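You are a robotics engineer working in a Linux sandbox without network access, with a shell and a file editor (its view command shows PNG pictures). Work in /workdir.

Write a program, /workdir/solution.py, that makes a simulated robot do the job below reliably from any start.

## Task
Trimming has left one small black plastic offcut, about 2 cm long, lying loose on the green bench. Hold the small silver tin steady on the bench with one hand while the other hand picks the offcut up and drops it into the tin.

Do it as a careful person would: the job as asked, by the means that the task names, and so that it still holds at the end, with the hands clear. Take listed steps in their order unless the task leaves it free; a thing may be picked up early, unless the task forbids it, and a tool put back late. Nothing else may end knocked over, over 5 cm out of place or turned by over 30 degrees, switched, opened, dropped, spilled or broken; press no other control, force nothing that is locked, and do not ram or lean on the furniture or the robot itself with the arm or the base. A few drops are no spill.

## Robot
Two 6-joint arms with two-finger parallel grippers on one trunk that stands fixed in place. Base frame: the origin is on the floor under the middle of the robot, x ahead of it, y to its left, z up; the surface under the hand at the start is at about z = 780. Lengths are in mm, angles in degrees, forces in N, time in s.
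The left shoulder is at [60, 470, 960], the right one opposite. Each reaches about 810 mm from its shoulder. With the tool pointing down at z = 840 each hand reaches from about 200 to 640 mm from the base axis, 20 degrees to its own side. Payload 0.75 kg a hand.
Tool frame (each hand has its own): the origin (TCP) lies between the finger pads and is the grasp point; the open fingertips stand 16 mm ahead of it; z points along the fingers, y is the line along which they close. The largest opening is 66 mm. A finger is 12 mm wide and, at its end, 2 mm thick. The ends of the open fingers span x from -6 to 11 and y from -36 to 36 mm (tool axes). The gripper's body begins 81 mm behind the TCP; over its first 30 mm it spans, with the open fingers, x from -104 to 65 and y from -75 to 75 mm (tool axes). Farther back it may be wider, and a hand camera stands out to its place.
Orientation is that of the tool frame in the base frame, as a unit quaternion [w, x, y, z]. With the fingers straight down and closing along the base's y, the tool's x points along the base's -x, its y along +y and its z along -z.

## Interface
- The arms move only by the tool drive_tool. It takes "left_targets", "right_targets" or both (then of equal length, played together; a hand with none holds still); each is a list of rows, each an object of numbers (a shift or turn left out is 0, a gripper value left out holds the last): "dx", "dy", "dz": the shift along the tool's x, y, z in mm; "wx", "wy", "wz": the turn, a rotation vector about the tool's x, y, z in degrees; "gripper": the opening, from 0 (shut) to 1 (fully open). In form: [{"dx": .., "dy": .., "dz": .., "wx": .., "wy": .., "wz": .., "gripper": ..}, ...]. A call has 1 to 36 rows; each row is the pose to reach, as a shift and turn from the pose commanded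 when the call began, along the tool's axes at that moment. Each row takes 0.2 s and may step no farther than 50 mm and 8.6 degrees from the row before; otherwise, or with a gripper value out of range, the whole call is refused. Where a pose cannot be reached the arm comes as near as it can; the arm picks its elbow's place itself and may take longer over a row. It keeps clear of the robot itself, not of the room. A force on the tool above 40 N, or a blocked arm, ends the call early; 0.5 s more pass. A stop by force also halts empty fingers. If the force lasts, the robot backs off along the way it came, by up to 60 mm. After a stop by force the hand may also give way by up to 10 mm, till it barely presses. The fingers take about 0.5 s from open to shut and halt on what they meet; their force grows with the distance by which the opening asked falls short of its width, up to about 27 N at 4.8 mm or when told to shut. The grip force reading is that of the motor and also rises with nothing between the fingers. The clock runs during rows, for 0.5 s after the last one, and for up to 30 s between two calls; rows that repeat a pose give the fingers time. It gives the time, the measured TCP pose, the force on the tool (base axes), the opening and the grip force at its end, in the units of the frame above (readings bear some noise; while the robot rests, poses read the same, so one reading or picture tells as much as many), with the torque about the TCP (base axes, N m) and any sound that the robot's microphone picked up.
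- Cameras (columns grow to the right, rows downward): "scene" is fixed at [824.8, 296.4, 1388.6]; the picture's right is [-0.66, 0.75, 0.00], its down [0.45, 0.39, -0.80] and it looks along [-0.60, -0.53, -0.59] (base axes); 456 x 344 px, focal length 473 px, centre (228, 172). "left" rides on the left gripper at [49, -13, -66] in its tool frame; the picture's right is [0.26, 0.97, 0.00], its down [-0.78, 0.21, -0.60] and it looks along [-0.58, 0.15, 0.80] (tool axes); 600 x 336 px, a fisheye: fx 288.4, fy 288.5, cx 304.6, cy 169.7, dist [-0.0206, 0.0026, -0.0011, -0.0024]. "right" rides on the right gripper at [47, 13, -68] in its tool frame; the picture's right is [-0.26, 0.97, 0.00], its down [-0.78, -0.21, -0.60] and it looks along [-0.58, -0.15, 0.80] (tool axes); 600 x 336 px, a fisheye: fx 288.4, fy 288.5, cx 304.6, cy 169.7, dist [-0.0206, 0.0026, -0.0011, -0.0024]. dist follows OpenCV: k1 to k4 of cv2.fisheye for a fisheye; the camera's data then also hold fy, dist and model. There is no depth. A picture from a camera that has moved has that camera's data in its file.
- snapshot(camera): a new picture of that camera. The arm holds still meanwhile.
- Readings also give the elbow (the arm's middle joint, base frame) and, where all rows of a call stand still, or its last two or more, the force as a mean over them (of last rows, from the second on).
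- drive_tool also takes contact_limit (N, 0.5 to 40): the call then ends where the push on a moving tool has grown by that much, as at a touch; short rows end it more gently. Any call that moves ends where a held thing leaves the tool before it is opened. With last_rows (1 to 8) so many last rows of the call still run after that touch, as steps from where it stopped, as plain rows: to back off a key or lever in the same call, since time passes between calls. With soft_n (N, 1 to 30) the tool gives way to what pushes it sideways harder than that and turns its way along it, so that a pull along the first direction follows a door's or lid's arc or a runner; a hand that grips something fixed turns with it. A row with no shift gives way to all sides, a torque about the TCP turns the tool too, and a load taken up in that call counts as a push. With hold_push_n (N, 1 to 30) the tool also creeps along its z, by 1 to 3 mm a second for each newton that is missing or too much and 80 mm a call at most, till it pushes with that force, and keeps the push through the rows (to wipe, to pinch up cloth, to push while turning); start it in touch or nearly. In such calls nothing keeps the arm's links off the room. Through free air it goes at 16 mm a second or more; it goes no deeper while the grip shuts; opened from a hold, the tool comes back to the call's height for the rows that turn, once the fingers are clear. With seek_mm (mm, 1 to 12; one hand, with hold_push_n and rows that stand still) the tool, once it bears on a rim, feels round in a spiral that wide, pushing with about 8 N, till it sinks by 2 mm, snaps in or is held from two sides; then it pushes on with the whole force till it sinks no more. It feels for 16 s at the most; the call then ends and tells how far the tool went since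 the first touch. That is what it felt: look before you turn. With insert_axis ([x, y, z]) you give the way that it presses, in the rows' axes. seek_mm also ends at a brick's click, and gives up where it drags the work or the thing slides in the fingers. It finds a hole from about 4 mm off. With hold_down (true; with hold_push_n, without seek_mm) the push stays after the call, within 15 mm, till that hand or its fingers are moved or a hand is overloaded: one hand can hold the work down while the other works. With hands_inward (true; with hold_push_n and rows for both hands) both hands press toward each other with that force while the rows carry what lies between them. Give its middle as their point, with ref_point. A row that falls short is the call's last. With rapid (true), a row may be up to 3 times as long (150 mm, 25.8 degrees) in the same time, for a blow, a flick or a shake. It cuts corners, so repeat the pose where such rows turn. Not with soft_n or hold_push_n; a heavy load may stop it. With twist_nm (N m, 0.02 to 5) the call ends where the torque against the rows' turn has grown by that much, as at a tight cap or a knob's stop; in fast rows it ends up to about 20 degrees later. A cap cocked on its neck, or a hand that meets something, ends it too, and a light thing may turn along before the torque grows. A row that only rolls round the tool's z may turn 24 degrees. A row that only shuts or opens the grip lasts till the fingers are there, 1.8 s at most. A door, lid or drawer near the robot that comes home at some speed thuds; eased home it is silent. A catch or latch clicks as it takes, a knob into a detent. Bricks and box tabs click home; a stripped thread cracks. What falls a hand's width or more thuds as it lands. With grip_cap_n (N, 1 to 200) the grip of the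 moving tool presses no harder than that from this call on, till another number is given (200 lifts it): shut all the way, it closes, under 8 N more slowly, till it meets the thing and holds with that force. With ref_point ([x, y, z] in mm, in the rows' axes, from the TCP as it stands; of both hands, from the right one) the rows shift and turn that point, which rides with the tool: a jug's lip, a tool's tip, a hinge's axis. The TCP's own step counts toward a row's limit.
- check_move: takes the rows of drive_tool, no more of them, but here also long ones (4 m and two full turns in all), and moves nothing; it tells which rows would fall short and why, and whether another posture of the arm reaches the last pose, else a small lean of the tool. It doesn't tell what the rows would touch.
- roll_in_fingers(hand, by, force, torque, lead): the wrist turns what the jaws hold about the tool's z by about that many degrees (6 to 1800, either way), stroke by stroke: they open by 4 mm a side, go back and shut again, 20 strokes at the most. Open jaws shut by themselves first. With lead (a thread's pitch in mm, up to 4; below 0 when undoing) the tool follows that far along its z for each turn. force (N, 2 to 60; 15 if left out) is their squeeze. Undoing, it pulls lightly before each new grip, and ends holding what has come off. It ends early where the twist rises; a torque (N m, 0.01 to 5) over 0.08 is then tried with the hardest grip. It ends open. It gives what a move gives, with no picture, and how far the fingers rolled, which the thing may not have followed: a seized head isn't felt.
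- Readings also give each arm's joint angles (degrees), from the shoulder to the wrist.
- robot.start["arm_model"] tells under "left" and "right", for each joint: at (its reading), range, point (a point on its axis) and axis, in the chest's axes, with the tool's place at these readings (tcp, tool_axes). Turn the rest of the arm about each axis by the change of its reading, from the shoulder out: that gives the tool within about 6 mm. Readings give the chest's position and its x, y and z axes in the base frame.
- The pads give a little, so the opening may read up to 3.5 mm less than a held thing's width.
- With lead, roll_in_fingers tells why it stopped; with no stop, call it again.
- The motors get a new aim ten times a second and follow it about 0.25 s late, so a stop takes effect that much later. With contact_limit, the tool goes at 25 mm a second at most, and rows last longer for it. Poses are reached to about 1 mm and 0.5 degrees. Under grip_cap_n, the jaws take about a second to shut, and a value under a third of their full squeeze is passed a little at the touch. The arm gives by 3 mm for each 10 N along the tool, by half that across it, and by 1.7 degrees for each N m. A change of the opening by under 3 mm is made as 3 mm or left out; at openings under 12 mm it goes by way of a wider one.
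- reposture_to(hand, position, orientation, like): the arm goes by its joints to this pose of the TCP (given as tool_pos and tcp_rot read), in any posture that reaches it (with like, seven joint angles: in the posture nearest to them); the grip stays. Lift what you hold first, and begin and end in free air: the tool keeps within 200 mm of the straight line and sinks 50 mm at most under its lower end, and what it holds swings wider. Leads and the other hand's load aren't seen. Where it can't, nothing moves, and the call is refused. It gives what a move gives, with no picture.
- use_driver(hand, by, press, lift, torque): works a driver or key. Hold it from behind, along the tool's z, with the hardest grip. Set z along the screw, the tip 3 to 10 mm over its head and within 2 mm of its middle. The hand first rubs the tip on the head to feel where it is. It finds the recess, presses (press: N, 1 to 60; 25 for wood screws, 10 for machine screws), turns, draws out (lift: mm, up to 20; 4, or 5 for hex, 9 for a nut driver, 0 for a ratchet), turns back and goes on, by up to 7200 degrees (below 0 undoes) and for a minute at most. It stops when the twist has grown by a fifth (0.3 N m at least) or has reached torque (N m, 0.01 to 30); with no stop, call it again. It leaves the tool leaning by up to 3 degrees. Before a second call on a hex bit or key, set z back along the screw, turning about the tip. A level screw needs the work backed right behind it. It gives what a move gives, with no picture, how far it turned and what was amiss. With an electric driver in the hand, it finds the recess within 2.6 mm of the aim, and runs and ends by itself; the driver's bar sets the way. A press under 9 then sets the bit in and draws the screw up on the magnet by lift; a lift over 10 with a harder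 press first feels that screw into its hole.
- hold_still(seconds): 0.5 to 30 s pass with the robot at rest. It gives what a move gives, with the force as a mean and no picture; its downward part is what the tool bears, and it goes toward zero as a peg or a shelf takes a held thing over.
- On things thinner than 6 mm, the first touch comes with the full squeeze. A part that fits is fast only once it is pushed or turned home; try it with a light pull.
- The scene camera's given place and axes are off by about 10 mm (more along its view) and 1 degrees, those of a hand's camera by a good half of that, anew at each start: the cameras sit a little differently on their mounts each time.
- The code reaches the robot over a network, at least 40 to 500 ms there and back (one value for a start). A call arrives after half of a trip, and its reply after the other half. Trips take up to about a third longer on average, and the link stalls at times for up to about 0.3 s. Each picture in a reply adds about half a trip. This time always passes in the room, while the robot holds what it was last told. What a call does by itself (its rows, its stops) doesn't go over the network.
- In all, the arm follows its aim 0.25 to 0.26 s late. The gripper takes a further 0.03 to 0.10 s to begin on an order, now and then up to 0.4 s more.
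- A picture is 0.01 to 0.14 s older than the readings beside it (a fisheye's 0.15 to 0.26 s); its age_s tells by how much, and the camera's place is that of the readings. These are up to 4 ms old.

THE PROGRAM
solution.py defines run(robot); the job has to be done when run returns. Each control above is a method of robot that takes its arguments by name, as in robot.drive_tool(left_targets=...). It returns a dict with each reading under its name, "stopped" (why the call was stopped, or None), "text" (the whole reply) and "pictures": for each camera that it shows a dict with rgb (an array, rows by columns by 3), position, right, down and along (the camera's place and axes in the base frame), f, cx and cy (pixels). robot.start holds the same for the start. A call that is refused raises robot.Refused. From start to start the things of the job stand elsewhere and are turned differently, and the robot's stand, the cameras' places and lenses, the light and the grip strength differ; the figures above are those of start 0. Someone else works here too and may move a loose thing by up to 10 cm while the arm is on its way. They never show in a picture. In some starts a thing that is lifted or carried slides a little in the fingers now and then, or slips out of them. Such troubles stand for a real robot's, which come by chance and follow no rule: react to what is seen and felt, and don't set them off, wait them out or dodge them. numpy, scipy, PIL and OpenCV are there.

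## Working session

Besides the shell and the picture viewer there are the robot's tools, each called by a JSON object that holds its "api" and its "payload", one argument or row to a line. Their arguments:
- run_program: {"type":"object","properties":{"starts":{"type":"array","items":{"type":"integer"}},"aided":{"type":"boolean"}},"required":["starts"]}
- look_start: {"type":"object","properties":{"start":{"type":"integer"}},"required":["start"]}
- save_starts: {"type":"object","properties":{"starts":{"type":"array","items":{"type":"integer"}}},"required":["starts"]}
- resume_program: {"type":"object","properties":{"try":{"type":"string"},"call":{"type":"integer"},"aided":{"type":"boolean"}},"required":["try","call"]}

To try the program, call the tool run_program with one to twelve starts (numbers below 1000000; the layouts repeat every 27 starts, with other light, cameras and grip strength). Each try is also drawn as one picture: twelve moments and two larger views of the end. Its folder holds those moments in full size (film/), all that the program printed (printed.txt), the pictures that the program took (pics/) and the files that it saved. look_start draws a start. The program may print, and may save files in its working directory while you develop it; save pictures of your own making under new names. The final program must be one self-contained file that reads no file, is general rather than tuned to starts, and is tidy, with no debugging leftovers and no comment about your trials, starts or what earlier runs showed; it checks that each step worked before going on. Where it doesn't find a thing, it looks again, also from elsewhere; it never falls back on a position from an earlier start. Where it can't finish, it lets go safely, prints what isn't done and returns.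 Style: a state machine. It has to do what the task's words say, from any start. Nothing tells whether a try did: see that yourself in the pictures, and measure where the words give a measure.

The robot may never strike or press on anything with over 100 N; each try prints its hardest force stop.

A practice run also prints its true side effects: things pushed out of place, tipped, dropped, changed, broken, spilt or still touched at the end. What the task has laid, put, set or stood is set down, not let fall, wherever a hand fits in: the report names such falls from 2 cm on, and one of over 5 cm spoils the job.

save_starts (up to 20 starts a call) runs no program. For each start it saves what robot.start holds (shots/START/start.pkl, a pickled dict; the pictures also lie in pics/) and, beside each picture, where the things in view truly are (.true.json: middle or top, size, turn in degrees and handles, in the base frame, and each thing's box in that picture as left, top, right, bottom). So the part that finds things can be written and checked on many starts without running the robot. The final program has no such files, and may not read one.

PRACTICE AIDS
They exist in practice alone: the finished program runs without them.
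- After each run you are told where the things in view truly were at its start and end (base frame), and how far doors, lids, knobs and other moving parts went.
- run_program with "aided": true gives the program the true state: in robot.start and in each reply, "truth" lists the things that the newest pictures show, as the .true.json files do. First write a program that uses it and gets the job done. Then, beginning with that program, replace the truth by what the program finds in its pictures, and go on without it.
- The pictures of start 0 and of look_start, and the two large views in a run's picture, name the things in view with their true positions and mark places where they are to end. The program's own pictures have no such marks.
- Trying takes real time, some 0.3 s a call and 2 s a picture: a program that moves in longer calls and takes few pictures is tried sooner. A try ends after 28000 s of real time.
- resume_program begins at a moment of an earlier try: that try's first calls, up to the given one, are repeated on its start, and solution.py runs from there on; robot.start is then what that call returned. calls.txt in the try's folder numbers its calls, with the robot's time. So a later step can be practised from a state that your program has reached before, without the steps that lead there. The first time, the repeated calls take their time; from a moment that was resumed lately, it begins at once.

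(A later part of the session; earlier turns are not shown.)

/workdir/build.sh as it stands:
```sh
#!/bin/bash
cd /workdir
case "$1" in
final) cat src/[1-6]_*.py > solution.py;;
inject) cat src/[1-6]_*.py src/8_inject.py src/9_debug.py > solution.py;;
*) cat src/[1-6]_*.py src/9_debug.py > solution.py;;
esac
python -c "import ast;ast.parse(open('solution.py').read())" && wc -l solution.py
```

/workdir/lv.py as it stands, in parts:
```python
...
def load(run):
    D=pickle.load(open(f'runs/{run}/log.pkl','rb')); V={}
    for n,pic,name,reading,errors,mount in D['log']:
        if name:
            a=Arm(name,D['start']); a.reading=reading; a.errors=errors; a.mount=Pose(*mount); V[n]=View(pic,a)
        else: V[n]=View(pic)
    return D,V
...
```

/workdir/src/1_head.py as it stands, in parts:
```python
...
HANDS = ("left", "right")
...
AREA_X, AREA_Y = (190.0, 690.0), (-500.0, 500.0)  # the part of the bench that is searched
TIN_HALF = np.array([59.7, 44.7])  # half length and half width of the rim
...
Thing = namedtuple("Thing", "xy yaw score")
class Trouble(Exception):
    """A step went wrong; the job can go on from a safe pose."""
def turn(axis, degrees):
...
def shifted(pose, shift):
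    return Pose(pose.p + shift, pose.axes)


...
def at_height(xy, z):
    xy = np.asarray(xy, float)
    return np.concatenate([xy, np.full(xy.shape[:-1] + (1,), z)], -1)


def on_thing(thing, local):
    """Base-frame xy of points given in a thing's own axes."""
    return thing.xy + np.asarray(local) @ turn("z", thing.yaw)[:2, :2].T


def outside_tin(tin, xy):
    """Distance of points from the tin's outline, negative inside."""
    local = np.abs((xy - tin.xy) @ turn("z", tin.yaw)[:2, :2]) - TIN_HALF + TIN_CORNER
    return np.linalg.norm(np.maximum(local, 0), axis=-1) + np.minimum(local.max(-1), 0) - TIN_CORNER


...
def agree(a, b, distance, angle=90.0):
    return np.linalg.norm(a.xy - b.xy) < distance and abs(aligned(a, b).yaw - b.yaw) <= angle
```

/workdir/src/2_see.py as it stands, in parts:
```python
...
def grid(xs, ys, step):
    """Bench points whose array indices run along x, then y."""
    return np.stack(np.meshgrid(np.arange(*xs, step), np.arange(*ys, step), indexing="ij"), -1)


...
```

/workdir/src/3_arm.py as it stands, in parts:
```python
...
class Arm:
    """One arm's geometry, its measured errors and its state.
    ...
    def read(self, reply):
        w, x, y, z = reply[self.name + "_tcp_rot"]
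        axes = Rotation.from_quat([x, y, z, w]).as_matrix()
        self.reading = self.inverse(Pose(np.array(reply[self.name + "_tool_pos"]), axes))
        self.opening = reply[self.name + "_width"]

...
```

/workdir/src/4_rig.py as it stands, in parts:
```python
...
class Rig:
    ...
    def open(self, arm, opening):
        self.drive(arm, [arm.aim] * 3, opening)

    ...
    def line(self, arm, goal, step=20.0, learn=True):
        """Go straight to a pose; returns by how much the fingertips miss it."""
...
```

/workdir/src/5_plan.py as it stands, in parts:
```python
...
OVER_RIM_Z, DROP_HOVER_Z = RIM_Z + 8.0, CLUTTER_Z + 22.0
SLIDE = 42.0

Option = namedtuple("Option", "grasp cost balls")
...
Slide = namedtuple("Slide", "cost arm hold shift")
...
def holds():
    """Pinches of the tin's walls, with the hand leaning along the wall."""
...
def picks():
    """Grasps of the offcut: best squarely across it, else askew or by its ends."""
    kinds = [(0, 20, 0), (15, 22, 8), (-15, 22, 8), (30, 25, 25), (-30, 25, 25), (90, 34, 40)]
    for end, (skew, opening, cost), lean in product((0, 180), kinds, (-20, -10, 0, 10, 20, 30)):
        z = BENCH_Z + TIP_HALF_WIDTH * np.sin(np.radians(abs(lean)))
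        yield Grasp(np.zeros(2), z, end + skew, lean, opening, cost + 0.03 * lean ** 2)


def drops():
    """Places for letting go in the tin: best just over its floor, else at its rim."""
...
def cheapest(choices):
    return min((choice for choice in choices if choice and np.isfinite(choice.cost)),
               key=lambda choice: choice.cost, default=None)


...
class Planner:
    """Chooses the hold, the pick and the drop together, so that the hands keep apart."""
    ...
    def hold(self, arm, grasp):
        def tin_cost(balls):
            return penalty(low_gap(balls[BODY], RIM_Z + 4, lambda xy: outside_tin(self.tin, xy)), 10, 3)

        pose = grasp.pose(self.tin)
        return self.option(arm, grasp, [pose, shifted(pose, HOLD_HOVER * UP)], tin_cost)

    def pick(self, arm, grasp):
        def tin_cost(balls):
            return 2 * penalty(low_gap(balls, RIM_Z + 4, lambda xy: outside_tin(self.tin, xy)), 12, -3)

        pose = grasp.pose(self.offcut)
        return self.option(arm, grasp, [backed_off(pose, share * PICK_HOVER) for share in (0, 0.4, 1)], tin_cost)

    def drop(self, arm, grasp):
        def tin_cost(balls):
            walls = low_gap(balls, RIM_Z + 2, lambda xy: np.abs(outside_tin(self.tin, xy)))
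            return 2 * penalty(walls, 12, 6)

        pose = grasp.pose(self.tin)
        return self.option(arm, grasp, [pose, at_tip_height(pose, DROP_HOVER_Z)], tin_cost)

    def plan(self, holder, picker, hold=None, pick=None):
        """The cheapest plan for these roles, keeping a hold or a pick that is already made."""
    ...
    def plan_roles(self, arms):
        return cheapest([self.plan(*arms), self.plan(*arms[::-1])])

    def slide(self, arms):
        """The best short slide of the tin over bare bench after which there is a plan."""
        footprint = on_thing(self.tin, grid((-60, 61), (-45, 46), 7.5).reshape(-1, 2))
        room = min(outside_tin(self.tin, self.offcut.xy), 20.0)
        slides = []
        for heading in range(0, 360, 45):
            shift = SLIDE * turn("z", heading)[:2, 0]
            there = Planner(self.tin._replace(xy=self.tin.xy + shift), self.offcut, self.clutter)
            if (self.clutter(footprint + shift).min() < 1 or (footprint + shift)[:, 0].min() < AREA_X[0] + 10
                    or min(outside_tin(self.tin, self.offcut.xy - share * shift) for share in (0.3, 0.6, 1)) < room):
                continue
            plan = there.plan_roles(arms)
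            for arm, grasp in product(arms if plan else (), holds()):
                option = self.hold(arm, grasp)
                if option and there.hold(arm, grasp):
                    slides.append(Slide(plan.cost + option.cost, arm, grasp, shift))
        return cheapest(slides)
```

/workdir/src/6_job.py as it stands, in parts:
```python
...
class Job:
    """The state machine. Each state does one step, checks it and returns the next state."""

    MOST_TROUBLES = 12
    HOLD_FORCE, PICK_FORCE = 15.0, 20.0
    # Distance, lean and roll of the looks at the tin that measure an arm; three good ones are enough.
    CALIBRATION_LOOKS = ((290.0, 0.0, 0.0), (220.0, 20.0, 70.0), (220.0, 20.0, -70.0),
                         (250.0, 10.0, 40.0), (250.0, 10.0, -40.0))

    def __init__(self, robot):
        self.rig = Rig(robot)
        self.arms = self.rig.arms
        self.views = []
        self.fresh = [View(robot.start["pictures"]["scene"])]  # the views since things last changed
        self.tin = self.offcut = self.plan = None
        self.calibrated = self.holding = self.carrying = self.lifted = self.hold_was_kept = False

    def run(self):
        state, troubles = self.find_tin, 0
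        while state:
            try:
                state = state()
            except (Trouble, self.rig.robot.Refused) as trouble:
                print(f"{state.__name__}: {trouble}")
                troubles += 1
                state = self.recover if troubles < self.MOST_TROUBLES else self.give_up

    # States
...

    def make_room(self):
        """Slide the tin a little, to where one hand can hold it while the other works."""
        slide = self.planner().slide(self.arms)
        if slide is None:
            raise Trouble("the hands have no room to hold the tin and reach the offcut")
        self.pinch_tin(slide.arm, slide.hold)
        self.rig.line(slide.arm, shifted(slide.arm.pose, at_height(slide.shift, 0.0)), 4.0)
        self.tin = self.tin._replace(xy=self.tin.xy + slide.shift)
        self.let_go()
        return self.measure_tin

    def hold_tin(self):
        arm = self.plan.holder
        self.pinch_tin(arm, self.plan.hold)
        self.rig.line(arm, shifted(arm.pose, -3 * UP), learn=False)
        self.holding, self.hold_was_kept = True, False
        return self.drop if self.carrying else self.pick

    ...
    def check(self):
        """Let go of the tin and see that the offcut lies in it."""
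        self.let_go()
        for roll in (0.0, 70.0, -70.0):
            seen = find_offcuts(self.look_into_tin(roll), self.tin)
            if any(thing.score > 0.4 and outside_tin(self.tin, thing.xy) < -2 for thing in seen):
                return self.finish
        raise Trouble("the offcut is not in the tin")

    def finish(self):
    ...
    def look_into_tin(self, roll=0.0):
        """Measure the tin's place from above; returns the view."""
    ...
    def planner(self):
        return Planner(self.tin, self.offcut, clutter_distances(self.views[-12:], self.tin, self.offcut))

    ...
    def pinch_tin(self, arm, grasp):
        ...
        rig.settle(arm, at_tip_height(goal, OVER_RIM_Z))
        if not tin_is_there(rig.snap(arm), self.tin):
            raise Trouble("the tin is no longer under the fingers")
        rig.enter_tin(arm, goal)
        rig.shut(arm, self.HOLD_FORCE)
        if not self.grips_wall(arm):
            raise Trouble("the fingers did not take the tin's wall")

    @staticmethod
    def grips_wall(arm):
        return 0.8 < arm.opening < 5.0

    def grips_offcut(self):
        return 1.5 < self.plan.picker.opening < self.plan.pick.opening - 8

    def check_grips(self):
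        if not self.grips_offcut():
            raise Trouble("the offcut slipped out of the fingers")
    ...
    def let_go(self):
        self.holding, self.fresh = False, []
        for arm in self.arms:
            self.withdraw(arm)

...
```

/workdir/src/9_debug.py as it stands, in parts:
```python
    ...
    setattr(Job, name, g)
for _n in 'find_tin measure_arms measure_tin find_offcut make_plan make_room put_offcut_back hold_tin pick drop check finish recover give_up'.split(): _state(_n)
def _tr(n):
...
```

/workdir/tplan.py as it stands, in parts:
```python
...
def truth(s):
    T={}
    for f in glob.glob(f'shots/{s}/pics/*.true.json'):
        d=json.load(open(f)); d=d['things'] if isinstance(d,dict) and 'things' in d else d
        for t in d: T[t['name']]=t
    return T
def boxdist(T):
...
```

```bash
cd /workdir && cut -c1-230 runs/015_start4/full.txt | head -120
```

```text
== find_tin t 0.0 call 0
== measure_arms t 0.0 call 0
   travel r [ 250. -330. 1020.] miss [ 0.4 -1.8  3.7] q [  36.  103. -109.    0.   82.    6.] gaps [187. 184. 350. 559.]
   travel l [ 379.   201.6 1015.8] miss [-0.6  2.6 -4.1] q [-40.  67. -73.   0.  85.   0.] gaps [175. 246. 228. 392.]
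   sighting 3 True guess 0.96 walls 4 [407.7 188.2] 122.8 misfit 0 truth [415.0, 181.0, 797.0] 33.0 [-0.7  0.3 -0.1  1.4 -0.5 -0.1 -0.  -0.1 -0. ] mount 1.00
   travel l [383.4 250.6 938.5] miss [1.  2.8 0.6] q [ -33.   80. -107.   -3.   43.   78.] gaps [ 92. 188. 262. 438.]
   sighting 5 True guess 0.99 walls 4 [417.7 182.1] 123.1 misfit 0 truth [415.0, 181.0, 797.0] 33.0 [-1.3  0.5 -0.8  2.2 -2.7 -0.9 -0.3 -0.2 -0. ] mount 1.00
   travel l [351.6 192.8 938.5] miss [-0.6  3.4 -2.6] q [ -44.   78. -104.    3.   44.  -77.] gaps [ 89. 175. 277. 409.]
   sighting 8 True guess 1.00 walls 4 [418.4 181.6] 122.8 misfit 0 truth [415.0, 181.0, 797.0] 33.0 [-1.4  0.5 -0.7  2.3 -2.9 -0.8 -0.3 -0.1 -0. ] mount 1.00
   travel l [ 250.  330. 1020.] miss [-0.8  1.8  3.2] q [ -36.  103. -109.    0.   82.   -6.] gaps [187. 183. 351. 507.]
   travel r [357.6  71.1 982.4] miss [-1.5 -0.2 -0.8] q [ 61.  35. -28.  -0.  77.  -0.] gaps [144. 205. 281. 133.]
   sighting 11 True guess 0.98 walls 4 [418.3 180.3] 122.9 misfit 0 truth [415.0, 181.0, 797.0] 33.0 [-0.2 -0.2  0.3  1.4 -1.4  1.9 -0.  -0.1  0. ] mount 0.91
   travel r [351.7 127.3 926.2] miss [-0.2 -0.9  0.6] q [ 65.  30. -33.  -2.  58.  74.] gaps [ 75. 166. 265. 126.]
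   sighting 13 True guess 0.99 walls 4 [418.8 180.8] 123.3 misfit 0 truth [415.0, 181.0, 797.0] 33.0 [-0.1 -0.   0.1  1.  -1.4  1.9 -0.2 -0.3  0. ] mount 0.91
   travel r [409.5  96.3 926.2] miss [-0.8 -0.5 -0.2] q [ 58.  29. -31.   2.  59. -73.] gaps [ 74. 205. 243. 146.]
   sighting 16 True guess 0.96 walls 4 [419.4 182.2] 123.5 misfit 0 truth [415.0, 181.0, 797.0] 33.0 [-0.1 -0.1 -0.1  0.9 -1.8  1.7 -0.3 -0.3  0. ] mount 0.91
== find_offcut t 33.7 call 16
   travel r [ 250. -330. 1020.] miss [-1.  -0.  -0.6] q [  36.  103. -110.    0.   81.    6.] gaps [182. 180. 352. 505.]
   travel l [511.4 124.7 910.3] miss [-0.7  0.4 -6.9] q [-38.  28. -28.   0.  91.   0.] gaps [ 67. 253.  93. 364.]
   offcut 19 (array([529.8, 121.9]), -178, np.float64(0.96)) truth [524.0, 124.0, 783.0] -179.0
== make_plan t 42.1 call 19
== make_room t 42.1 call 19
   plan left None
   plan right None
   plan left None
   plan right None
   plan left None
   plan right None
   plan left None
   plan right None
   plan left None
   plan right (104, (array([-58.4,   8.2]), 797.0, 270, 42), (180, 10), (array([ 32., -17.]), 810.0, 330, -20))
   plan left None
   plan right (87, (array([-58.4,  11.2]), 797.0, 90, -30), (165, 10), (array([ 16., -17.]), 810.0, 90, 34))
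   plan left None
   plan right (136, (array([-58.4,  11.2]), 797.0, 90, -30), (90, 30), (array([ 16., -17.]), 810.0, 90, 34))
   travel l [385.2 155.2 863.5] miss [-0.2  1.1 -3.6] q [-44.  52. -80.   0.  62.  12.] gaps [ 23. 170. 236. 365.]
   sighting 21 True guess 1.00 walls 4 [420.4 182.6] 124.0 misfit 0 truth [415.0, 181.0, 797.0] 33.0 [-1.3  0.4 -0.7  2.4 -2.9 -1.4 -0.2 -0.1 -0. ] mount 1.00
   line l tip [384.4 158.4 822. ] miss [ 0.1  1.8 -3. ] rot [-0.4  0.7 -0. ] F [2.4, -3.1, 5.5] lag [ 0.2  0.7 -1.6 -0.2]
   line l tip [384.4 158.4 822. ] miss [-0.   1.2 -2.2] rot [-0.   0.2 -0.4] F [8.8, -8.6, -5.8] lag [ 0.2  0.6 -1.7 -0.2]
   there 25 True truth [415.0, 181.0, 797.0] 33.0
   line l tip [384.4 158.4 807. ] miss [ 0.1 -0.1  2.1] rot [ 0.1 -0.1  0. ] F [4.5, -3.5, 5.9] lag [ 0.2  0.6 -1.7 -0.2]
   line l tip [384.4 158.4 797. ] miss [0.9 0.7 2.4] rot [-0.2  0.   0.1] F [3.9, -3.3, 5.2] lag [ 0.4  0.7 -1.7 -0.2]
   shut l width 2.3 tip [384.9 159.6 797.1] F [1.6, -1.3, 4.0]
   line l tip [355.2 129.9 797.1] miss [2.  3.8 0.2] rot [-0.2  0.2 -0.2] F [-10.3, 14.4, 2.1] lag [ 0.5  0.6 -1.7 -0.4]
   line l tip [353.9 131.9 835.1] miss [-1.6  1.1 -2.7] rot [0.3 0.3 0.2] F [-2.9, 2.3, -9.7] lag [ 0.5  0.6 -1.8 -0.6]
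== measure_tin t 70.0 call 31
   travel l [400.1 143.9 974.7] miss [-0.2 -2.  -2.2] q [-44.  38. -35.  -0. 112.   0.] gaps [138. 238. 188. 320.]
   sighting 33 True guess 0.95 walls 4 [394.1 157.2] 124.1 misfit 0 truth [389.0, 156.0, 797.0] 34.0 [-1.3  0.4 -0.7  2.4 -2.9 -1.4 -0.2 -0.1 -0. ] mount 1.00
== find_offcut t 71.8 call 33
   travel l [503.7 144.2 910.3] miss [ 0.9  0.4 -2.1] q [-36.  34. -39.   0.  85.   0.] gaps [ 72. 278.  99. 378.]
   offcut 35 (array([528.4, 122.9]), -178, np.float64(0.99)) truth [524.0, 124.0, 783.0] -179.0
== make_plan t 74.0 call 35
   plan left None
   plan right (87, (array([-58.4,  11.2]), 797.0, 90, -30), (180, 0), (array([ 16., -17.]), 810.0, 90, 34))
== hold_tin t 74.0 call 35
   travel l [ 250.  330. 1020.] miss [ 0.1 -2.   3.6] q [ -37.  102. -109.    0.   82.   -6.] gaps [187. 184. 351. 502.]
   travel r [408.2  96.2 859.5] miss [-1.6  0.1 -0.2] q [  63.   24.  -34.  -17.   55. -145.] gaps [ 26. 128. 261. 190.]
   sighting 39 True guess 1.00 walls 3 [395.8 155.2] 124.0 misfit 0 truth [472.0, 188.0, 797.0] 35.0 [-0.1 -0.1 -0.1  0.9 -1.8  1.7 -0.3 -0.3  0. ] mount 0.91
   line r tip [419.2 100.5 822. ] miss [-0.3 -0.6  0.8] rot [-0.1  0.3 -0.2] F [2.8, 4.8, 5.9] lag [ 0.9  0.  -1.4 -0.4]
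   there 42 False truth [481.0, 192.0, 797.0] 35.0
hold_tin: the tin is no longer under the fingers
== recover t 89.5 call 42
   line r tip [418.9  99.8 835.7] miss [-1.  -3.  -6.5] rot [-0.3 -0.7 -0.2] F [0.8, 4.0, -7.5] lag [ 0.9 -0.1 -1.5 -0.9]
== find_tin t 90.9 call 43
   travel r [ 250. -330. 1020.] miss [-0.7 -2.   5.9] q [  36.  103. -109.    1.   82.    5.] gaps [189. 189. 352. 506.]
   travel l [ 337.3  210.  1028.1] miss [-1.  -1.8 -1.2] q [-43.  74. -80.  -0.  85.  -0.] gaps [190. 227. 273. 391.]
== measure_tin t 100.2 call 47
   travel l [471.3 204.2 974.5] miss [ 2.1 -2.2 -0.8] q [-33.  42. -40.   0. 101.  -0.] gaps [138. 304. 113. 407.]
   sighting 49 True guess 0.98 walls 4 [487.2 191.1] 125.5 misfit 0 truth [481.0, 192.0, 797.0] 35.0 [-1.3  0.4 -0.7  2.4 -2.9 -1.4 -0.2 -0.1 -0. ] mount 1.00
== find_offcut t 103.0 call 49
   travel l [ 250.  330. 1020.] miss [-1.7 -3.2  3. ] q [ -37.  103. -109.   -0.   82.   -6.] gaps [186. 183. 353. 505.]
   travel r [ 536.  -330.7  909.9] miss [ 1.5  1.8 -0.3] q [ 16.  47. -62.   1.  76.  -0.] gaps [ 72. 326.  53. 557.]
   offcut 52 None truth [524.0, 124.0, 783.0] -179.0
   travel r [ 250. -330. 1020.] miss [-2.   0.2  7.1] q [  36.  103. -109.    1.   82.    5.] gaps [190. 187. 353. 503.]
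   travel l [505.8 142.2 910.3] miss [-3.4 -3.3 -2.4] q [-37.  34. -38.   0.  86.  -1.] gaps [ 71. 275. 101. 376.]
   offcut 55 (array([528.8, 122.5]), 179, np.float64(0.99)) truth [524.0, 124.0, 783.0] -179.0
== make_plan t 115.8 call 55
   plan left None
   plan right None
== make_room t 115.8 call 55
   plan left None
   plan right None
   plan left None
   plan right None
   plan left None
   plan right None
make_room: the hands have no room to hold the tin and reach the offcut
== recover t 115.8 call 55
== find_tin t 115.8 call 55
   travel l [ 420.1  234.9 1028.1] miss [-1.8 -0.7  1.4] q [-33.  65. -66.   0.  89.  -0.] gaps [193. 290. 183. 424.]
== measure_tin t 123.3 call 57
   travel l [475.3 200.2 974.5] miss [-1.9 -1.5 -1.8] q [-33.  41. -40.  -0. 102.  -0.] gaps [137. 302. 113. 404.]
   sighting 59 True guess 0.97 walls 4 [486.8 191.7] 125.4 misfit 0 truth [481.0, 192.0, 797.0] 35.0 [-1.3  0.4 -0.7  2.4 -2.9 -1.4 -0.2 -0.1 -0. ] mount 1.00
== find_offcut t 125.7 call 59
   travel l [504.7 143.  910.3] miss [ 0.4 -2.1 -2.4] q [-36.  34. -38.  -0.  86.   0.] gaps [ 71. 275.  98. 379.]
   offcut 61 (array([528.7, 122.7]), -178, np.float64(0.98)) truth [524.0, 124.0, 783.0] -179.0
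== make_plan t 127.9 call 61
   plan left None
   plan right None
== make_room t 127.9 call 61
   plan left None
   plan right None
   plan left None
   plan right None
   plan left None
   plan right None
make_room: the hands have no room to hold the tin and reach the offcut
== recover t 127.9 call 61
== find_tin t 127.9 call 61
   travel l [ 419.6  235.5 1028.1] miss [ 0.9  1.  -1. ] q [-33.  65. -67.   0.  88.   1.] gaps [191. 291. 181. 427.]
== measure_tin t 135.2 call 63
   travel l [473.4 200.2 974.5] miss [-0.3 -2.5 -1.1] q [-33.  41. -40.  -0. 101.   0.] gaps [137. 303. 114. 403.]
   sighting 65 True guess 0.96 walls 4 [486.5 191.6] 125.5 misfit 0 truth [481.0, 192.0, 797.0] 35.0 [-1.3  0.4 -0.7  2.4 -2.9 -1.4 -0.2 -0.1 -0. ] mount 1.00
== find_offcut t 137.8 call 65
   travel l [504.3 143.  910.3] miss [ 1.7 -3.4  1.7] q [-36.  34. -39.  -0.  85.   0.] gaps [ 75. 278.  99. 378.]
   offcut 67 (array([528.8, 122.4]), 179, np.float64(0.98)) truth [524.0, 124.0, 783.0] -179.0
== make_plan t 139.8 call 67
   plan left None
   plan right None
```

View /workdir/runs/015_start4/film.png

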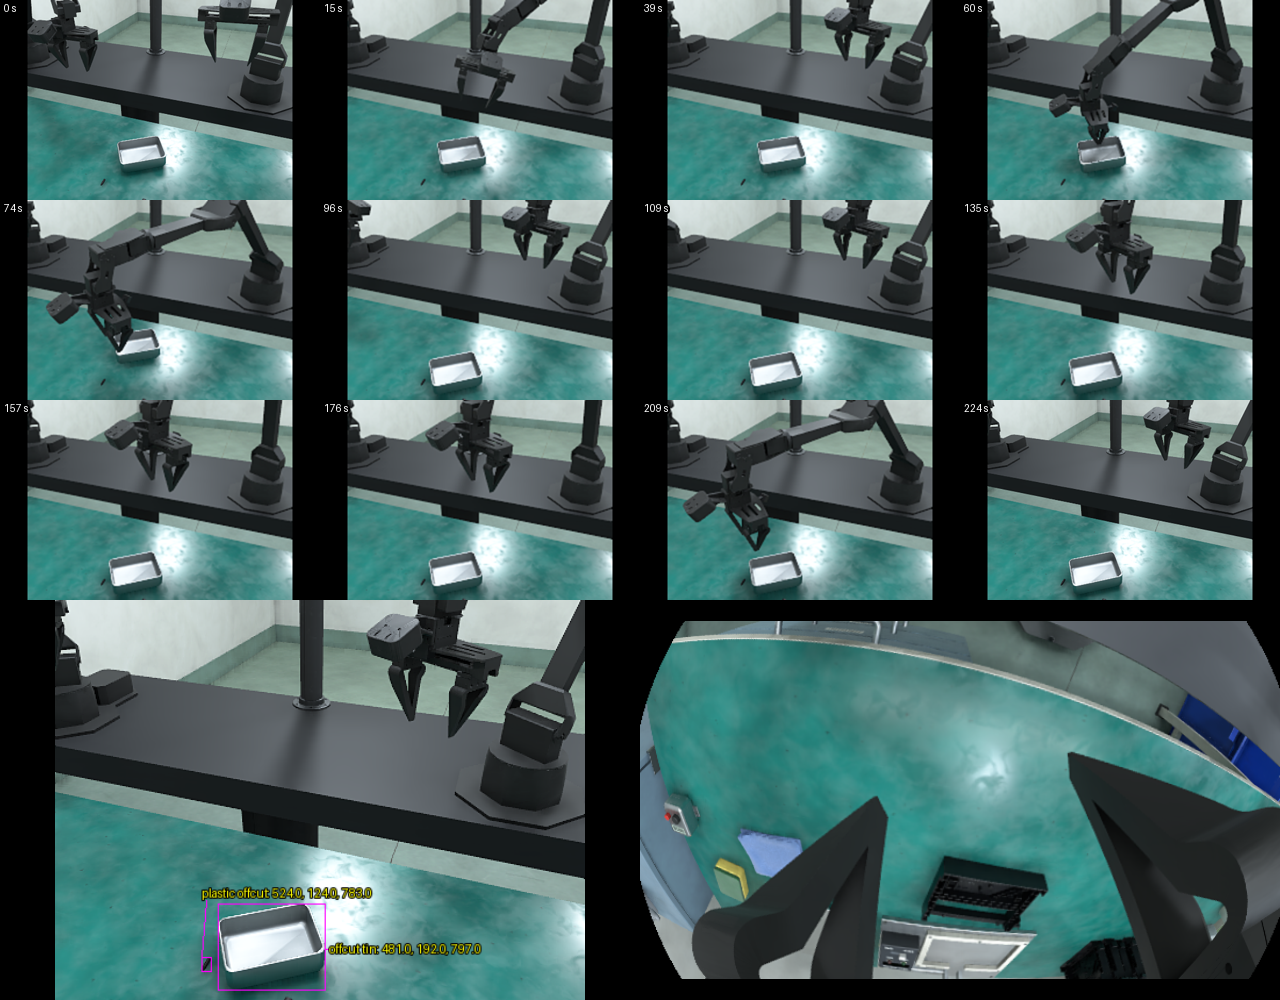

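```bash
cd /workdir && cat tplan2.py; echo ------; cat tplan3.py; echo -----; cat lv.py; nproc
```

```text
exec(open('tplan.py').read().split("if __name__")[0])
from multiprocessing import Pool
EXTRA={}
def job(s):
    rng=np.random.default_rng(s); out=[]
    st=pickle.load(open(f'shots/{s}/start.pkl','rb')); T=truth(s)
    if 'plastic offcut' not in T: T['plastic offcut']=dict(centre=[500,-250],yaw=0)
    tin0=Thing(np.array(T['offcut tin']['centre'][:2]),T['offcut tin']['yaw']+90,1); off=Thing(np.array(T['plastic offcut']['centre'][:2],float),T['plastic offcut']['yaw'],1)
    arms=[Arm(h,st) for h in HANDS]; B=boxdist(T)
    for k in range(8):
        a=k*np.pi/4+rng.uniform(0,np.pi/4); d=rng.uniform(50,100)*np.array([np.cos(a),np.sin(a)])
        tin=tin0._replace(xy=tin0.xy+d); corners=on_thing(tin,grid((-60,61),(-45,46),15).reshape(-1,2))
        if B(corners).min()<5 or outside_tin(tin,off.xy)<15 or corners[:,0].min()<185: continue
        P=Planner(tin,off,B); pl=P.plan(*arms) or P.plan(*arms[::-1])
        out.append((s,d,tin.xy,off.xy,float(outside_tin(tin,off.xy)),pl and round(pl.cost)))
    return out
if __name__=='__main__':
    with Pool(2) as p: R=sum(p.map(job,range(27)),[])
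    print(len(R),'none',sum(r[-1] is None for r in R))
    for r in R:
        if r[-1] is None or r[-1]>150: print(*r[:4],'%.0f'%r[4],r[5])
------
exec(open('tplan.py').read().split("if __name__")[0])
from multiprocessing import Pool
def job(s):
    rng=np.random.default_rng(s); out=[]
    st=pickle.load(open(f'shots/{s}/start.pkl','rb')); T=truth(s)
    tin=Thing(np.array(T['offcut tin']['centre'][:2]),T['offcut tin']['yaw']+90,1)
    arms=[Arm(h,st) for h in HANDS]; B=boxdist(T)
    for dist in (5,10,16,24,35):
        a=np.radians(rng.uniform(-170,-40)); u=np.array([np.cos(a),np.sin(a)])
        xy=next(tin.xy+r*u for r in np.arange(40,130.) if outside_tin(tin,tin.xy+r*u)>dist)
        while True:
            off=Thing(xy,rng.uniform(0,180),1)
            if outside_tin(tin,on_thing(off,[[9,0],[-9,0]])).min()>1.5: break
        P=Planner(tin,off,B); pl=P.plan(*arms) or P.plan(*arms[::-1])
        out.append(pl and round(pl.cost))
    return s,out
if __name__=='__main__':
    with Pool(2) as p:
        for r in p.map(job,range(27)): print(r)
-----
import pickle,sys
exec(''.join(open(f'src/{f}.py').read() for f in ('1_head','2_see','3_arm','4_rig','5_plan')))
np.set_printoptions(precision=1,suppress=True,linewidth=200)
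def load(run):
    D=pickle.load(open(f'runs/{run}/log.pkl','rb')); V={}
    for n,pic,name,reading,errors,mount in D['log']:
        if name:
            a=Arm(name,D['start']); a.reading=reading; a.errors=errors; a.mount=Pose(*mount); V[n]=View(pic,a)
        else: V[n]=View(pic)
    return D,V
def show(items,path='/tmp/a.png',cols=2):
    ims=[cv2.copyMakeBorder(np.ascontiguousarray(i[:,:,::-1]).astype(np.uint8),0,max(0,344-i.shape[0]),0,max(0,600-i.shape[1]),0)[:344,:600] for i in items]
    ims+=[ims[0]*0]*(-len(ims)%cols)
    cv2.imwrite(path,np.vstack([np.hstack(ims[i:i+cols]) for i in range(0,len(ims),cols)]))
2
```

```bash
cd /workdir && cat tplan.py | head -30; cat > tplan4.py <<'EOF'
exec(open('tplan.py').read().split("if __name__")[0])
from multiprocessing import Pool
def early(P,arms):
    out=[]
    for holder,picker in (arms,arms[::-1]):
        pk=cheapest(P.pick(picker,g) for g in picks())
        pl=pk and P.plan(holder,picker,None,pk.grasp)
        out.append((holder.name, pk and round(pk.cost), pl and round(pl.cost), sum(bool(P.hold(holder,g)) for g in holds()), sum(bool(P.drop(picker,g)) for g in drops())))
    return out
def job(s):
    rng=np.random.default_rng(s+100); out=[]
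    st=pickle.load(open(f'shots/{s}/start.pkl','rb')); T=truth(s)
    if 'plastic offcut' not in T: T['plastic offcut']=dict(centre=[500,-250],yaw=0)
    tin0=Thing(np.array(T['offcut tin']['centre'][:2]),T['offcut tin']['yaw']+90,1); off=Thing(np.array(T['plastic offcut']['centre'][:2],float),T['plastic offcut']['yaw'],1)
    arms=[Arm(h,st) for h in HANDS]; B=boxdist(T)
    N=24 if s in (4,20) else 10
    for k in range(N):
        a=(k+rng.uniform())*2*np.pi/N; d=rng.uniform(50,100)*np.array([np.cos(a),np.sin(a)])
        tin=tin0._replace(xy=tin0.xy+d); corners=on_thing(tin,grid((-60,61),(-45,46),15).reshape(-1,2))
        if B(corners).min()<5 or outside_tin(tin,off.xy)<12 or corners[:,0].min()<185: continue
        P=Planner(tin,off,B); pl=P.plan(*arms) or P.plan(*arms[::-1])
        out.append((s,d,tin.xy,off.xy,float(outside_tin(tin,off.xy)),pl and round(pl.cost), None if pl else early(P,arms)))
    return out
if __name__=='__main__':
    with Pool(2) as p: R=sum(p.map(job,range(27),1),[])
    print(len(R),'none',sum(r[5] is None for r in R))
    for r in R:
        if r[5] is None or r[5]>150: print(*r[:4],'%.0f'%r[4],*r[5:])
EOF
time python tplan4.py
```

```text
import pickle,time,sys,json,glob
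exec(''.join(open(f'src/{f}.py').read() for f in ('1_head','2_see','3_arm','4_rig','5_plan')))
np.set_printoptions(precision=0,suppress=True,linewidth=200)
def truth(s):
    T={}
    for f in glob.glob(f'shots/{s}/pics/*.true.json'):
        d=json.load(open(f)); d=d['things'] if isinstance(d,dict) and 'things' in d else d
        for t in d: T[t['name']]=t
    return T
def boxdist(T):
    def f(xy):
        d=np.full(len(xy),100.)
        for n in ('plastic frame','sprue nippers'):
            if n in T:
                t=T[n]; l=np.abs((xy-t['centre'][:2])@turn('z',t['yaw'])[:2,:2])-np.array(t['size'][:2])/2
                d=np.minimum(d,np.linalg.norm(np.maximum(l,0),axis=1))
        return d
    return f
if __name__=='__main__':
  for s in range(27):
    st=pickle.load(open(f'shots/{s}/start.pkl','rb')); T=truth(s)
    if 'plastic offcut' not in T: T['plastic offcut']=dict(centre=[500,-250],yaw=0)
    tin=Thing(np.array(T['offcut tin']['centre'][:2]),T['offcut tin']['yaw']+90,1); off=Thing(np.array(T['plastic offcut']['centre'][:2],float),T['plastic offcut']['yaw'],1)
    arms=[Arm(h,st) for h in HANDS]; P=Planner(tin,off,boxdist(T))
    for h,p in (arms,arms[::-1]):
        t0=time.time(); pl=P.plan(h,p)
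        if pl is None: print(s,h.name,None,'%.1f'%(time.time()-t0)); continue
        hb=h.balls(pl.hold.pose(tin),0)
        print(s,h.name,'cost %.0f'%pl.cost,'hold',pl.hold.place,pl.hold.yaw,pl.hold.lean,h.inverse(pl.hold.pose(tin)),'pick',pl.pick.yaw,pl.pick.lean,'gap %.0f'%ball_gaps(hb,P.pick(p,pl.pick).balls).min(),'drop',pl.drop.place,pl.drop.z,pl.drop.lean,'gap %.0f'%ball_gaps(hb,P.drop(p,pl.drop).balls).min(),p.inverse(pl.drop.pose(tin)),'%.1f'%(time.time()-t0))
243 none 15
4 [83. 18.] [498. 199.] [524. 124.] 18 None [('left', None, None, 142, 0), ('right', None, None, 0, 1819)]
4 [53. 18.] [468. 199.] [524. 124.] 33 None [('left', None, None, 157, 2), ('right', 35, None, 0, 1905)]
4 [39. 59.] [454. 240.] [524. 124.] 75 None [('left', None, None, 171, 0), ('right', 5, None, 0, 2011)]
4 [32. 86.] [447. 267.] [524. 124.] 102 None [('left', None, None, 175, 0), ('right', 5, None, 0, 2044)]
4 [19. 75.] [434. 256.] [524. 124.] 100 None [('left', None, None, 174, 0), ('right', 5, None, 0, 2022)]
4 [-18.  89.] [397. 270.] [524. 124.] 132 None [('left', None, None, 171, 0), ('right', 5, None, 0, 1978)]
4 [-23.  70.] [392. 251.] [524. 124.] 120 None [('left', None, None, 164, 1), ('right', 5, None, 0, 1989)]
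4 [-37.  52.] [378. 233.] [524. 124.] 114 None [('left', None, None, 153, 3), ('right', 5, None, 0, 1991)]
4 [-65.  43.] [350. 224.] [524. 124.] 132 None [('left', None, None, 145, 17), ('right', 5, None, 0, 1985)]
4 [ 39. -58.] [454. 123.] [524. 124.] 15 None [('left', None, None, 118, 121), ('right', 42, 60, 7, 1725)]
6 [ -7. -52.] [ 455. -151.] [ 500. -250.] 39 None [('left', 5, None, 0, 1815), ('right', None, None, 153, 62)]
6 [ 48. -51.] [ 510. -150.] [ 500. -250.] 41 None [('left', 20, None, 0, 1494), ('right', None, None, 122, 12)]
20 [52. 12.] [584. 160.] [336.  47.] 227 None [('left', 15, None, 68, 0), ('right', 1, None, 0, 775)]
20 [ 90. -29.] [622. 119.] [336.  47.] 244 None [('left', 15, None, 35, 0), ('right', 1, None, 0, 325)]
20 [83. -3.] [615. 145.] [336.  47.] 249 None [('left', 15, None, 48, 0), ('right', 1, None, 0, 440)]
real	3m8.332s
user	5m59.812s
sys	0m6.003s
```

```bash
cd /workdir && cp -r src src_v2 && python - <<'EOF'
import re
p='src/5_plan.py'; s=open(p).read()
s=s.replace("SLIDE = 42.0\n","")
i=s.index("    def slide(self, arms):")
s=s[:i]+'''    def after(self, shift):
        return Planner(self.tin._replace(xy=self.tin.xy + shift), self.offcut, self.clutter)

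    def slide(self, arms, shift):
        """The best hold for sliding the tin by a shift, if the bench is bare along the way."""
        inner = TIN_HALF - 3
        footprint = on_thing(self.tin, list(product(*np.linspace(-inner, inner, 15).T)))
        way = np.vstack([footprint + share * shift for share in (0.3, 0.6, 1)])
        if self.clutter(way).min() < 1 or (footprint + shift)[:, 0].min() < AREA_X[0] + 10:
            return None
        there, slides = self.after(shift), []
        for arm, grasp in product(arms, holds()):
            first = self.hold(arm, grasp)
            last = first and there.hold(arm, grasp)
            if last:
                slides.append(Slide(first.cost + last.cost, arm, grasp, shift))
        return cheapest(slides)

    def slide_for_room(self, arms):
        """The shortest slide of the tin, clear of the offcut, after which there is a plan."""
        gap = min(outside_tin(self.tin, self.offcut.xy) - 2, 20.0)
        for distance in (30.0, 50.0, 75.0, 100.0):
            slides = []
            for heading in range(0, 360, 45):
                shift = distance * turn("z", heading)[:2, 0]
                if outside_tin(self.tin, self.offcut.xy - np.outer((0.3, 0.6, 1), shift)).min() > gap:
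                    slide = self.slide(arms, shift)
                    plan = slide and self.after(shift).plan_roles(arms)
                    if plan:
                        slides.append(slide._replace(cost=slide.cost + plan.cost))
            if slides:
                return cheapest(slides)
        return None
'''
open(p,'w').write(s)

p='src/6_job.py'; s=open(p).read()
s=s.replace("    MOST_TROUBLES = 12\n","    MOST_TROUBLES, MOST_STEPS = 12, 100\n")
s=s.replace("""        self.tin = self.offcut = self.plan = None
""","""        self.tin = self.offcut = self.plan = None
        self.home = None  # where the tin stood, if it had to be slid
""")
s=s.replace("""        state, troubles = self.find_tin, 0
        while state:
            try:
                state = state()
            except (Trouble, self.rig.robot.Refused) as trouble:
                print(f"{state.__name__}: {trouble}")
                troubles += 1
                state = self.recover if troubles < self.MOST_TROUBLES else self.give_up
""","""        state, steps, troubles = self.find_tin, 0, 0
        while state:
            steps += 1
            if troubles >= self.MOST_TROUBLES or steps > self.MOST_STEPS:
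                state = self.give_up
            try:
                state = state()
            except (Trouble, self.rig.robot.Refused) as trouble:
                print(f"{state.__name__}: {trouble}")
                state, troubles = self.recover, troubles + 1
""")
a=s.index("    def make_room(self):"); b=s.index("    def hold_tin(self):")
s=s[:a]+'''    def make_room(self):
        """Slide the tin to where one hand can hold it while the other works."""
        slide = self.planner().slide_for_room(self.arms)
        if slide is None:
            raise Trouble("the hands have no room to hold the tin and reach the offcut")
        self.slide_tin(slide)
        return self.find_offcut

'''+s[b:]
s=s.replace("""                return self.finish
        raise Trouble("the offcut is not in the tin")
""","""                return self.put_tin_back if self.home and not agree(self.tin, self.home, 25) else self.finish
        raise Trouble("the offcut is not in the tin")

    def put_tin_back(self):
        slide = self.planner().slide(self.arms, self.home.xy - self.tin.xy)
        if slide is None:
            print("The tin could not be slid back to where it stood.")
            return self.finish
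        self.slide_tin(slide)
        return self.check
""")
s=s.replace("""    @staticmethod
    def grips_wall(arm):""","""    def slide_tin(self, slide):
        self.pinch_tin(slide.arm, slide.hold)
        self.home = self.home or self.tin
        self.tin = goal = self.tin._replace(xy=self.tin.xy + slide.shift)
        self.rig.line(slide.arm, shifted(slide.arm.pose, at_height(slide.shift, 0.0)), 5.0, learn=False)
        self.let_go()
        self.look_into_tin()
        if not agree(self.tin, goal, 20):
            raise Trouble("the tin did not slide along")

    @staticmethod
    def grips_wall(arm):""")
open(p,'w').write(s)
p='src/9_debug.py'; s=open(p).read()
s=s.replace("make_room put_offcut_back","make_room put_tin_back put_offcut_back")
open(p,'w').write(s)
EOF
cat > tplan5.py <<'EOF'
exec(open('tplan.py').read().split("if __name__")[0])
from multiprocessing import Pool
C=[(4,498,199),(4,481,192),(4,468,199),(4,454,240),(4,447,267),(4,397,270),(4,378,233),(4,350,224),(4,454,123),(6,455,-151),(6,510,-150),(20,584,160),(20,622,119),(20,615,145)]
def job(c):
    s=c[0]
    st=pickle.load(open(f'shots/{s}/start.pkl','rb')); T=truth(s)
    if 'plastic offcut' not in T: T['plastic offcut']=dict(centre=[500,-250],yaw=0)
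    tin=Thing(np.array(c[1:],float),T['offcut tin']['yaw']+90,1); off=Thing(np.array(T['plastic offcut']['centre'][:2],float),T['plastic offcut']['yaw'],1)
    arms=[Arm(h,st) for h in HANDS]; P=Planner(tin,off,boxdist(T)); t=time.time()
    r=P.slide_for_room(arms)
    return c, r and (round(r.cost), r.arm.name, r.shift), round(time.time()-t)
if __name__=='__main__':
    with Pool(2) as p:
        for r in p.map(job,C,1): print(*r)
EOF
time python tplan5.py
```

```text
(4, 498, 199) None 12
(4, 481, 192) (153, 'left', array([-75.,   0.])) 12
(4, 468, 199) (105, 'left', array([-53., -53.])) 19
(4, 454, 240) (119, 'left', array([-53., -53.])) 23
(4, 447, 267) (89, 'left', array([-71., -71.])) 37
(4, 397, 270) (93, 'left', array([-53., -53.])) 34
(4, 378, 233) (93, 'left', array([-21., -21.])) 12
(4, 350, 224) (81, 'left', array([ -0., -30.])) 13
(4, 454, 123) (82, 'left', array([-21., -21.])) 7
(6, 455, -151) (63, 'right', array([-21.,  21.])) 10
(6, 510, -150) (75, 'right', array([-35.,  35.])) 13
(20, 584, 160) (110, 'left', array([-21., -21.])) 5
(20, 622, 119) (131, 'left', array([-21., -21.])) 7
(20, 615, 145) (116, 'left', array([-35., -35.])) 11
real	1m50.101s
user	3m32.118s
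sys	0m0.468s
```

```bash
cd /workdir && sed -i 's/for distance in (30.0, 50.0, 75.0, 100.0):/for distance in SLIDES:/' src/5_plan.py && sed -i 's/^OVER_RIM_Z, DROP_HOVER_Z = .*/&\nSLIDES = (30.0, 50.0, 75.0, 100.0, 125.0)/' src/5_plan.py && cat > src/8_inject.py <<'EOF'


# ======== fault injection (practice only): no plan till the tin has been slid by 75 mm
SLIDES = (75.0,)
def _inject():
    f = Job.make_plan
    def make_plan(self):
        return self.make_room if self.home is None else f(self)
    Job.make_plan = make_plan
_inject()
EOF
./build.sh inject
```

```text
1338 solution.py
```

{"api": "run_program", "payload": {
  "starts": [7,13,20,4],
  "aided": true
}}

```text
start 7: the program ran to its end; ended at 215 s after 91 calls; force stops 0; side effects: none; picture: runs/016_start7/film.png
truly, at the start (base frame, mm): offcut tin middle [317.0, -49.0, 797.0], turned 153.0 degrees; plastic offcut middle [491.0, -324.0, 783.0], turned -84.0 degrees; sprue nippers middle [563.0, -7.0, 785.0], turned 6.0 degrees; black nipper handle middle [556.0, 35.0, 785.0], turned to 20.0 degrees (shut 0.0, open 20.0); plastic frame middle [555.0, -193.0, 798.0], turned -94.0 degrees
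truly, at the end (base frame, mm): offcut tin middle [366.0, 22.0, 797.0], turned 155.0 degrees; plastic offcut middle [343.0, 19.0, 787.0], turned -115.0 degrees; plastic frame middle [555.0, -193.0, 798.0], turned -94.0 degrees; top drawer middle [376.0, -525.0, 650.0], slid to 0.0 (shut 0.0, open 380.0)
truly, parts that move: black nipper handle turns from 0 (shut) to 20 (open) degrees: 20 at the start, 20 to 20 on the way, 20 at the end; top drawer slides from 0 (shut) to 380 (open) mm: 0 at the start, 0 to 0 on the way, 0 at the end; count key slides from 0 (shut) to 5 (open) mm: -0 at the start, -0 to -0 on the way, -0 at the end; gauge switch slides from 0 (shut) to 18 (open) mm: 0 at the start, 0 to 0 on the way, 0 at the end; kitchen scale tare button slides from 0 (shut) to 2 (open) mm: -0 at the start, -0 to -0 on the way, -0 at the end
make_room: the tin is no longer where it was
   shut l width 2.5 tip [387.4  70.1 795.5] F [-10.6, 13.4, 0.8]
   shut l width 2.5 tip [463.2  74.  797.1] F [-18.9, 12.2, 2.8]
   shut r width 4.2 tip [ 485.5 -328.8  778.2] F [6.5, 0.9, 10.1]
   shut l width 2.5 tip [440.2 120.6 796.9] F [-2.7, 1.2, 4.2]
Done: the offcut is in the tin.
end t 214.7 calls 91 cpu 52

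start 13: the program ran to its end; ended at 151 s after 78 calls; force stops 0; side effects: none; picture: runs/016_start13/film.png
truly, at the start (base frame, mm): offcut tin middle [310.0, 24.0, 797.0], turned -180.0 degrees; plastic offcut middle [388.0, -39.0, 783.0], turned 145.0 degrees; black nipper handle middle [465.0, 143.0, 785.0], turned to 20.0 degrees (shut 0.0, open 20.0); sprue nippers middle [472.0, 101.0, 785.0], turned 6.0 degrees; plastic frame middle [605.0, -193.0, 798.0], turned -94.0 degrees
truly, at the end (base frame, mm): offcut tin middle [311.0, 25.0, 797.0], turned -178.0 degrees; plastic offcut middle [297.0, 12.0, 787.0], turned -179.0 degrees; black nipper handle middle [465.0, 143.0, 785.0], turned to 20.0 degrees (shut 0.0, open 20.0); sprue nippers middle [472.0, 101.0, 785.0], turned 6.0 degrees
truly, parts that move: black nipper handle turns from 0 (shut) to 20 (open) degrees: 20 at the start, 20 to 20 on the way, 20 at the end
   shut l width 2.3 tip [354.8  24.8 793.6] F [6.8, -12.5, 7.7]
   shut l width 2.3 tip [320.3 153.8 797.8] F [-8.1, 8.4, 2.8]
   shut r width 4.1 tip [390.6 -36.3 780. ] F [2.7, 3.5, 10.1]
   shut l width 2.3 tip [353.3  96.2 797.2] F [2.5, -3.6, 4.1]
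Done: the offcut is in the tin.
end t 150.9 calls 78 cpu 23

start 20: the program ran to its end; ended at 193 s after 91 calls; force stops 0; side effects: none; picture: runs/016_start20/film.png
truly, at the start (base frame, mm): offcut tin middle [532.0, 148.0, 797.0], turned 26.0 degrees; plastic offcut middle [336.0, 47.0, 783.0], turned 157.0 degrees; plastic frame middle [605.0, -193.0, 798.0], turned -94.0 degrees; sprue nippers middle [613.0, 260.0, 785.0], turned 6.0 degrees
truly, at the end (base frame, mm): offcut tin middle [450.0, 152.0, 797.0], turned 27.0 degrees; plastic offcut middle [440.0, 132.0, 787.0], turned 60.0 degrees; black nipper handle middle [606.0, 302.0, 785.0], turned to 20.0 degrees (shut 0.0, open 20.0); sprue nippers middle [613.0, 260.0, 785.0], turned 6.0 degrees; plastic frame middle [605.0, -193.0, 798.0], turned -94.0 degrees
truly, parts that move: black nipper handle turns from 0 (shut) to 20 (open) degrees: 20 at the start, 20 to 20 on the way, 20 at the end
make_room: the tin is no longer where it was
   shut l width 2.2 tip [408.1 133.6 795.4] F [0.2, 1.3, 5.2]
   shut l width 2.2 tip [431.9 135.9 795.6] F [-8.0, 5.0, 3.9]
   shut r width 4.1 tip [332.6  43.5 779.4] F [-9.0, -19.9, 6.2]
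   shut l width 2.2 tip [408.7  57.8 796.6] F [-15.8, 18.4, 1.4]
Done: the offcut is in the tin.
end t 192.8 calls 91 cpu 36

start 4: the program ran to its end; ended at 165 s after 85 calls; force stops 0; side effects: none; picture: runs/016_start4/film.png
truly, at the start (base frame, mm): offcut tin middle [415.0, 181.0, 797.0], turned 33.0 degrees; plastic offcut middle [524.0, 124.0, 783.0], turned -179.0 degrees; plastic frame middle [605.0, -193.0, 798.0], turned -94.0 degrees; black nipper handle middle [606.0, 296.0, 785.0], turned to 20.0 degrees (shut 0.0, open 20.0); sprue nippers middle [613.0, 254.0, 785.0], turned 6.0 degrees
truly, at the end (base frame, mm): offcut tin middle [416.0, 181.0, 797.0], turned 34.0 degrees; plastic offcut middle [410.0, 218.0, 787.0], turned -118.0 degrees; black nipper handle middle [606.0, 296.0, 785.0], turned to 20.0 degrees (shut 0.0, open 20.0); sprue nippers middle [613.0, 254.0, 785.0], turned 6.0 degrees
truly, parts that move: black nipper handle turns from 0 (shut) to 20 (open) degrees: 20 at the start, 20 to 20 on the way, 20 at the end
   shut l width 2.3 tip [454.6 202.2 795. ] F [1.8, -1.4, 5.3]
   shut r width 2.3 tip [369.9 125.  796.3] F [-5.8, -13.3, 5.3]
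   shut l width 4.2 tip [528.6 120.2 782.2] F [-2.6, 1.4, 9.5]
   shut l width 2.3 tip [310.4 158.2 794. ] F [1.2, -1.5, 4.8]
Done: the offcut is in the tin.
end t 165.2 calls 85 cpu 19
```

View /workdir/runs/016_start4/film.png

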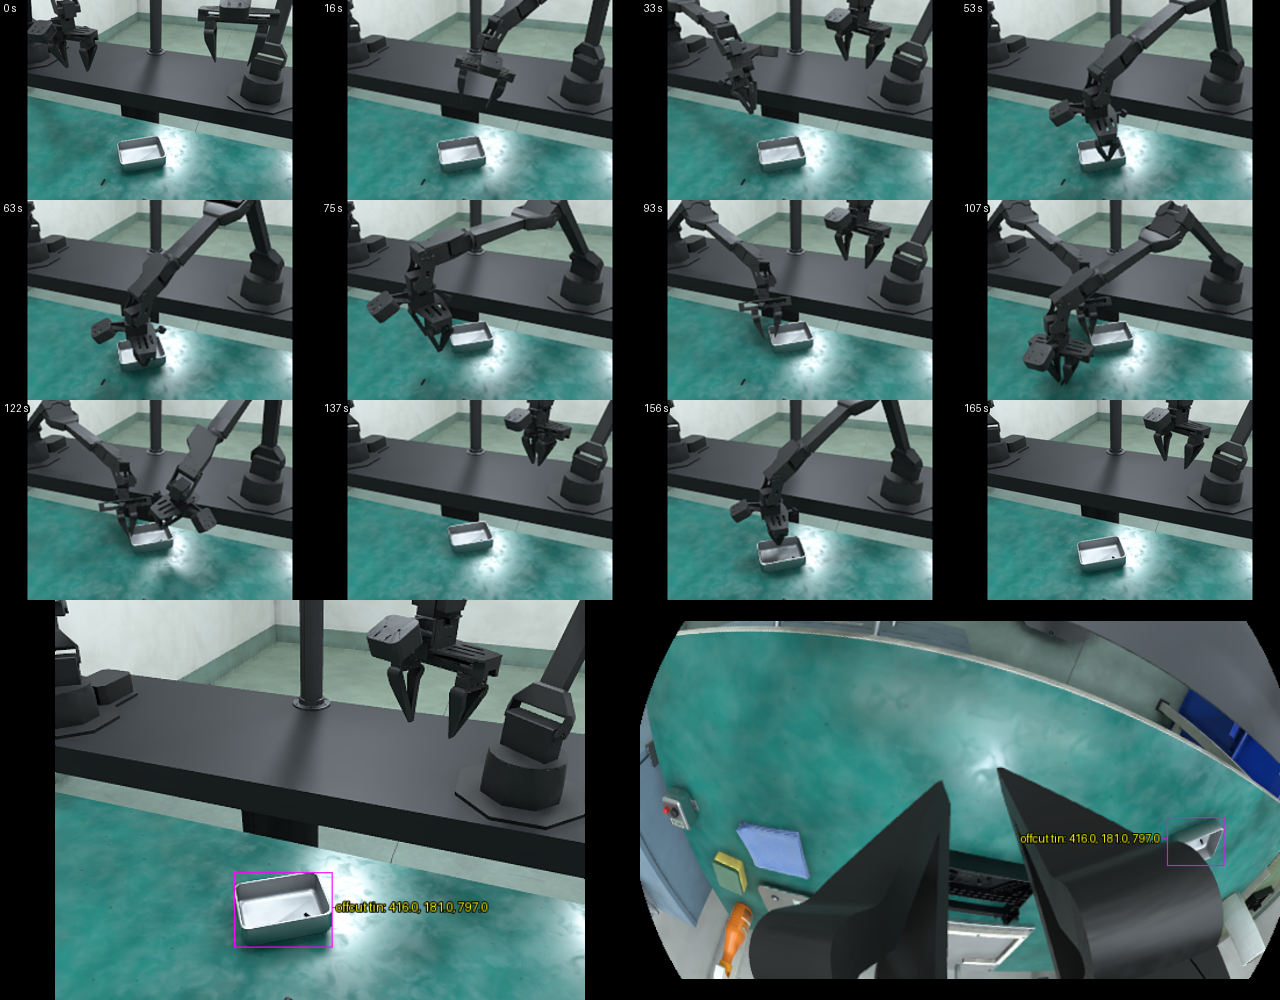

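```bash
cd /workdir && ./build.sh final && awk 'length>120{print FILENAME": "FNR": "length}' solution.py; python -m pyflakes solution.py 2>&1 | head; python - <<'EOF'
import ast,re
src=open('solution.py').read()
t=ast.parse(src)
names=set()
for n in ast.walk(t):
    if isinstance(n,(ast.FunctionDef,ast.ClassDef)): names.add(n.name)
    if isinstance(n,ast.Assign):
        for x in ast.walk(n.targets[0]):
            if isinstance(x,ast.Name) and x.id.isupper(): names.add(x.id)
            if isinstance(x,ast.Attribute): names.add(x.attr)
for n in sorted(names):
    if len(re.findall(r'\b'+n+r'\b',src))<2: print('unused',n)
EOF
```

```text
1254 solution.py
python3.13: No module named pyflakes
unused FINGERS
```

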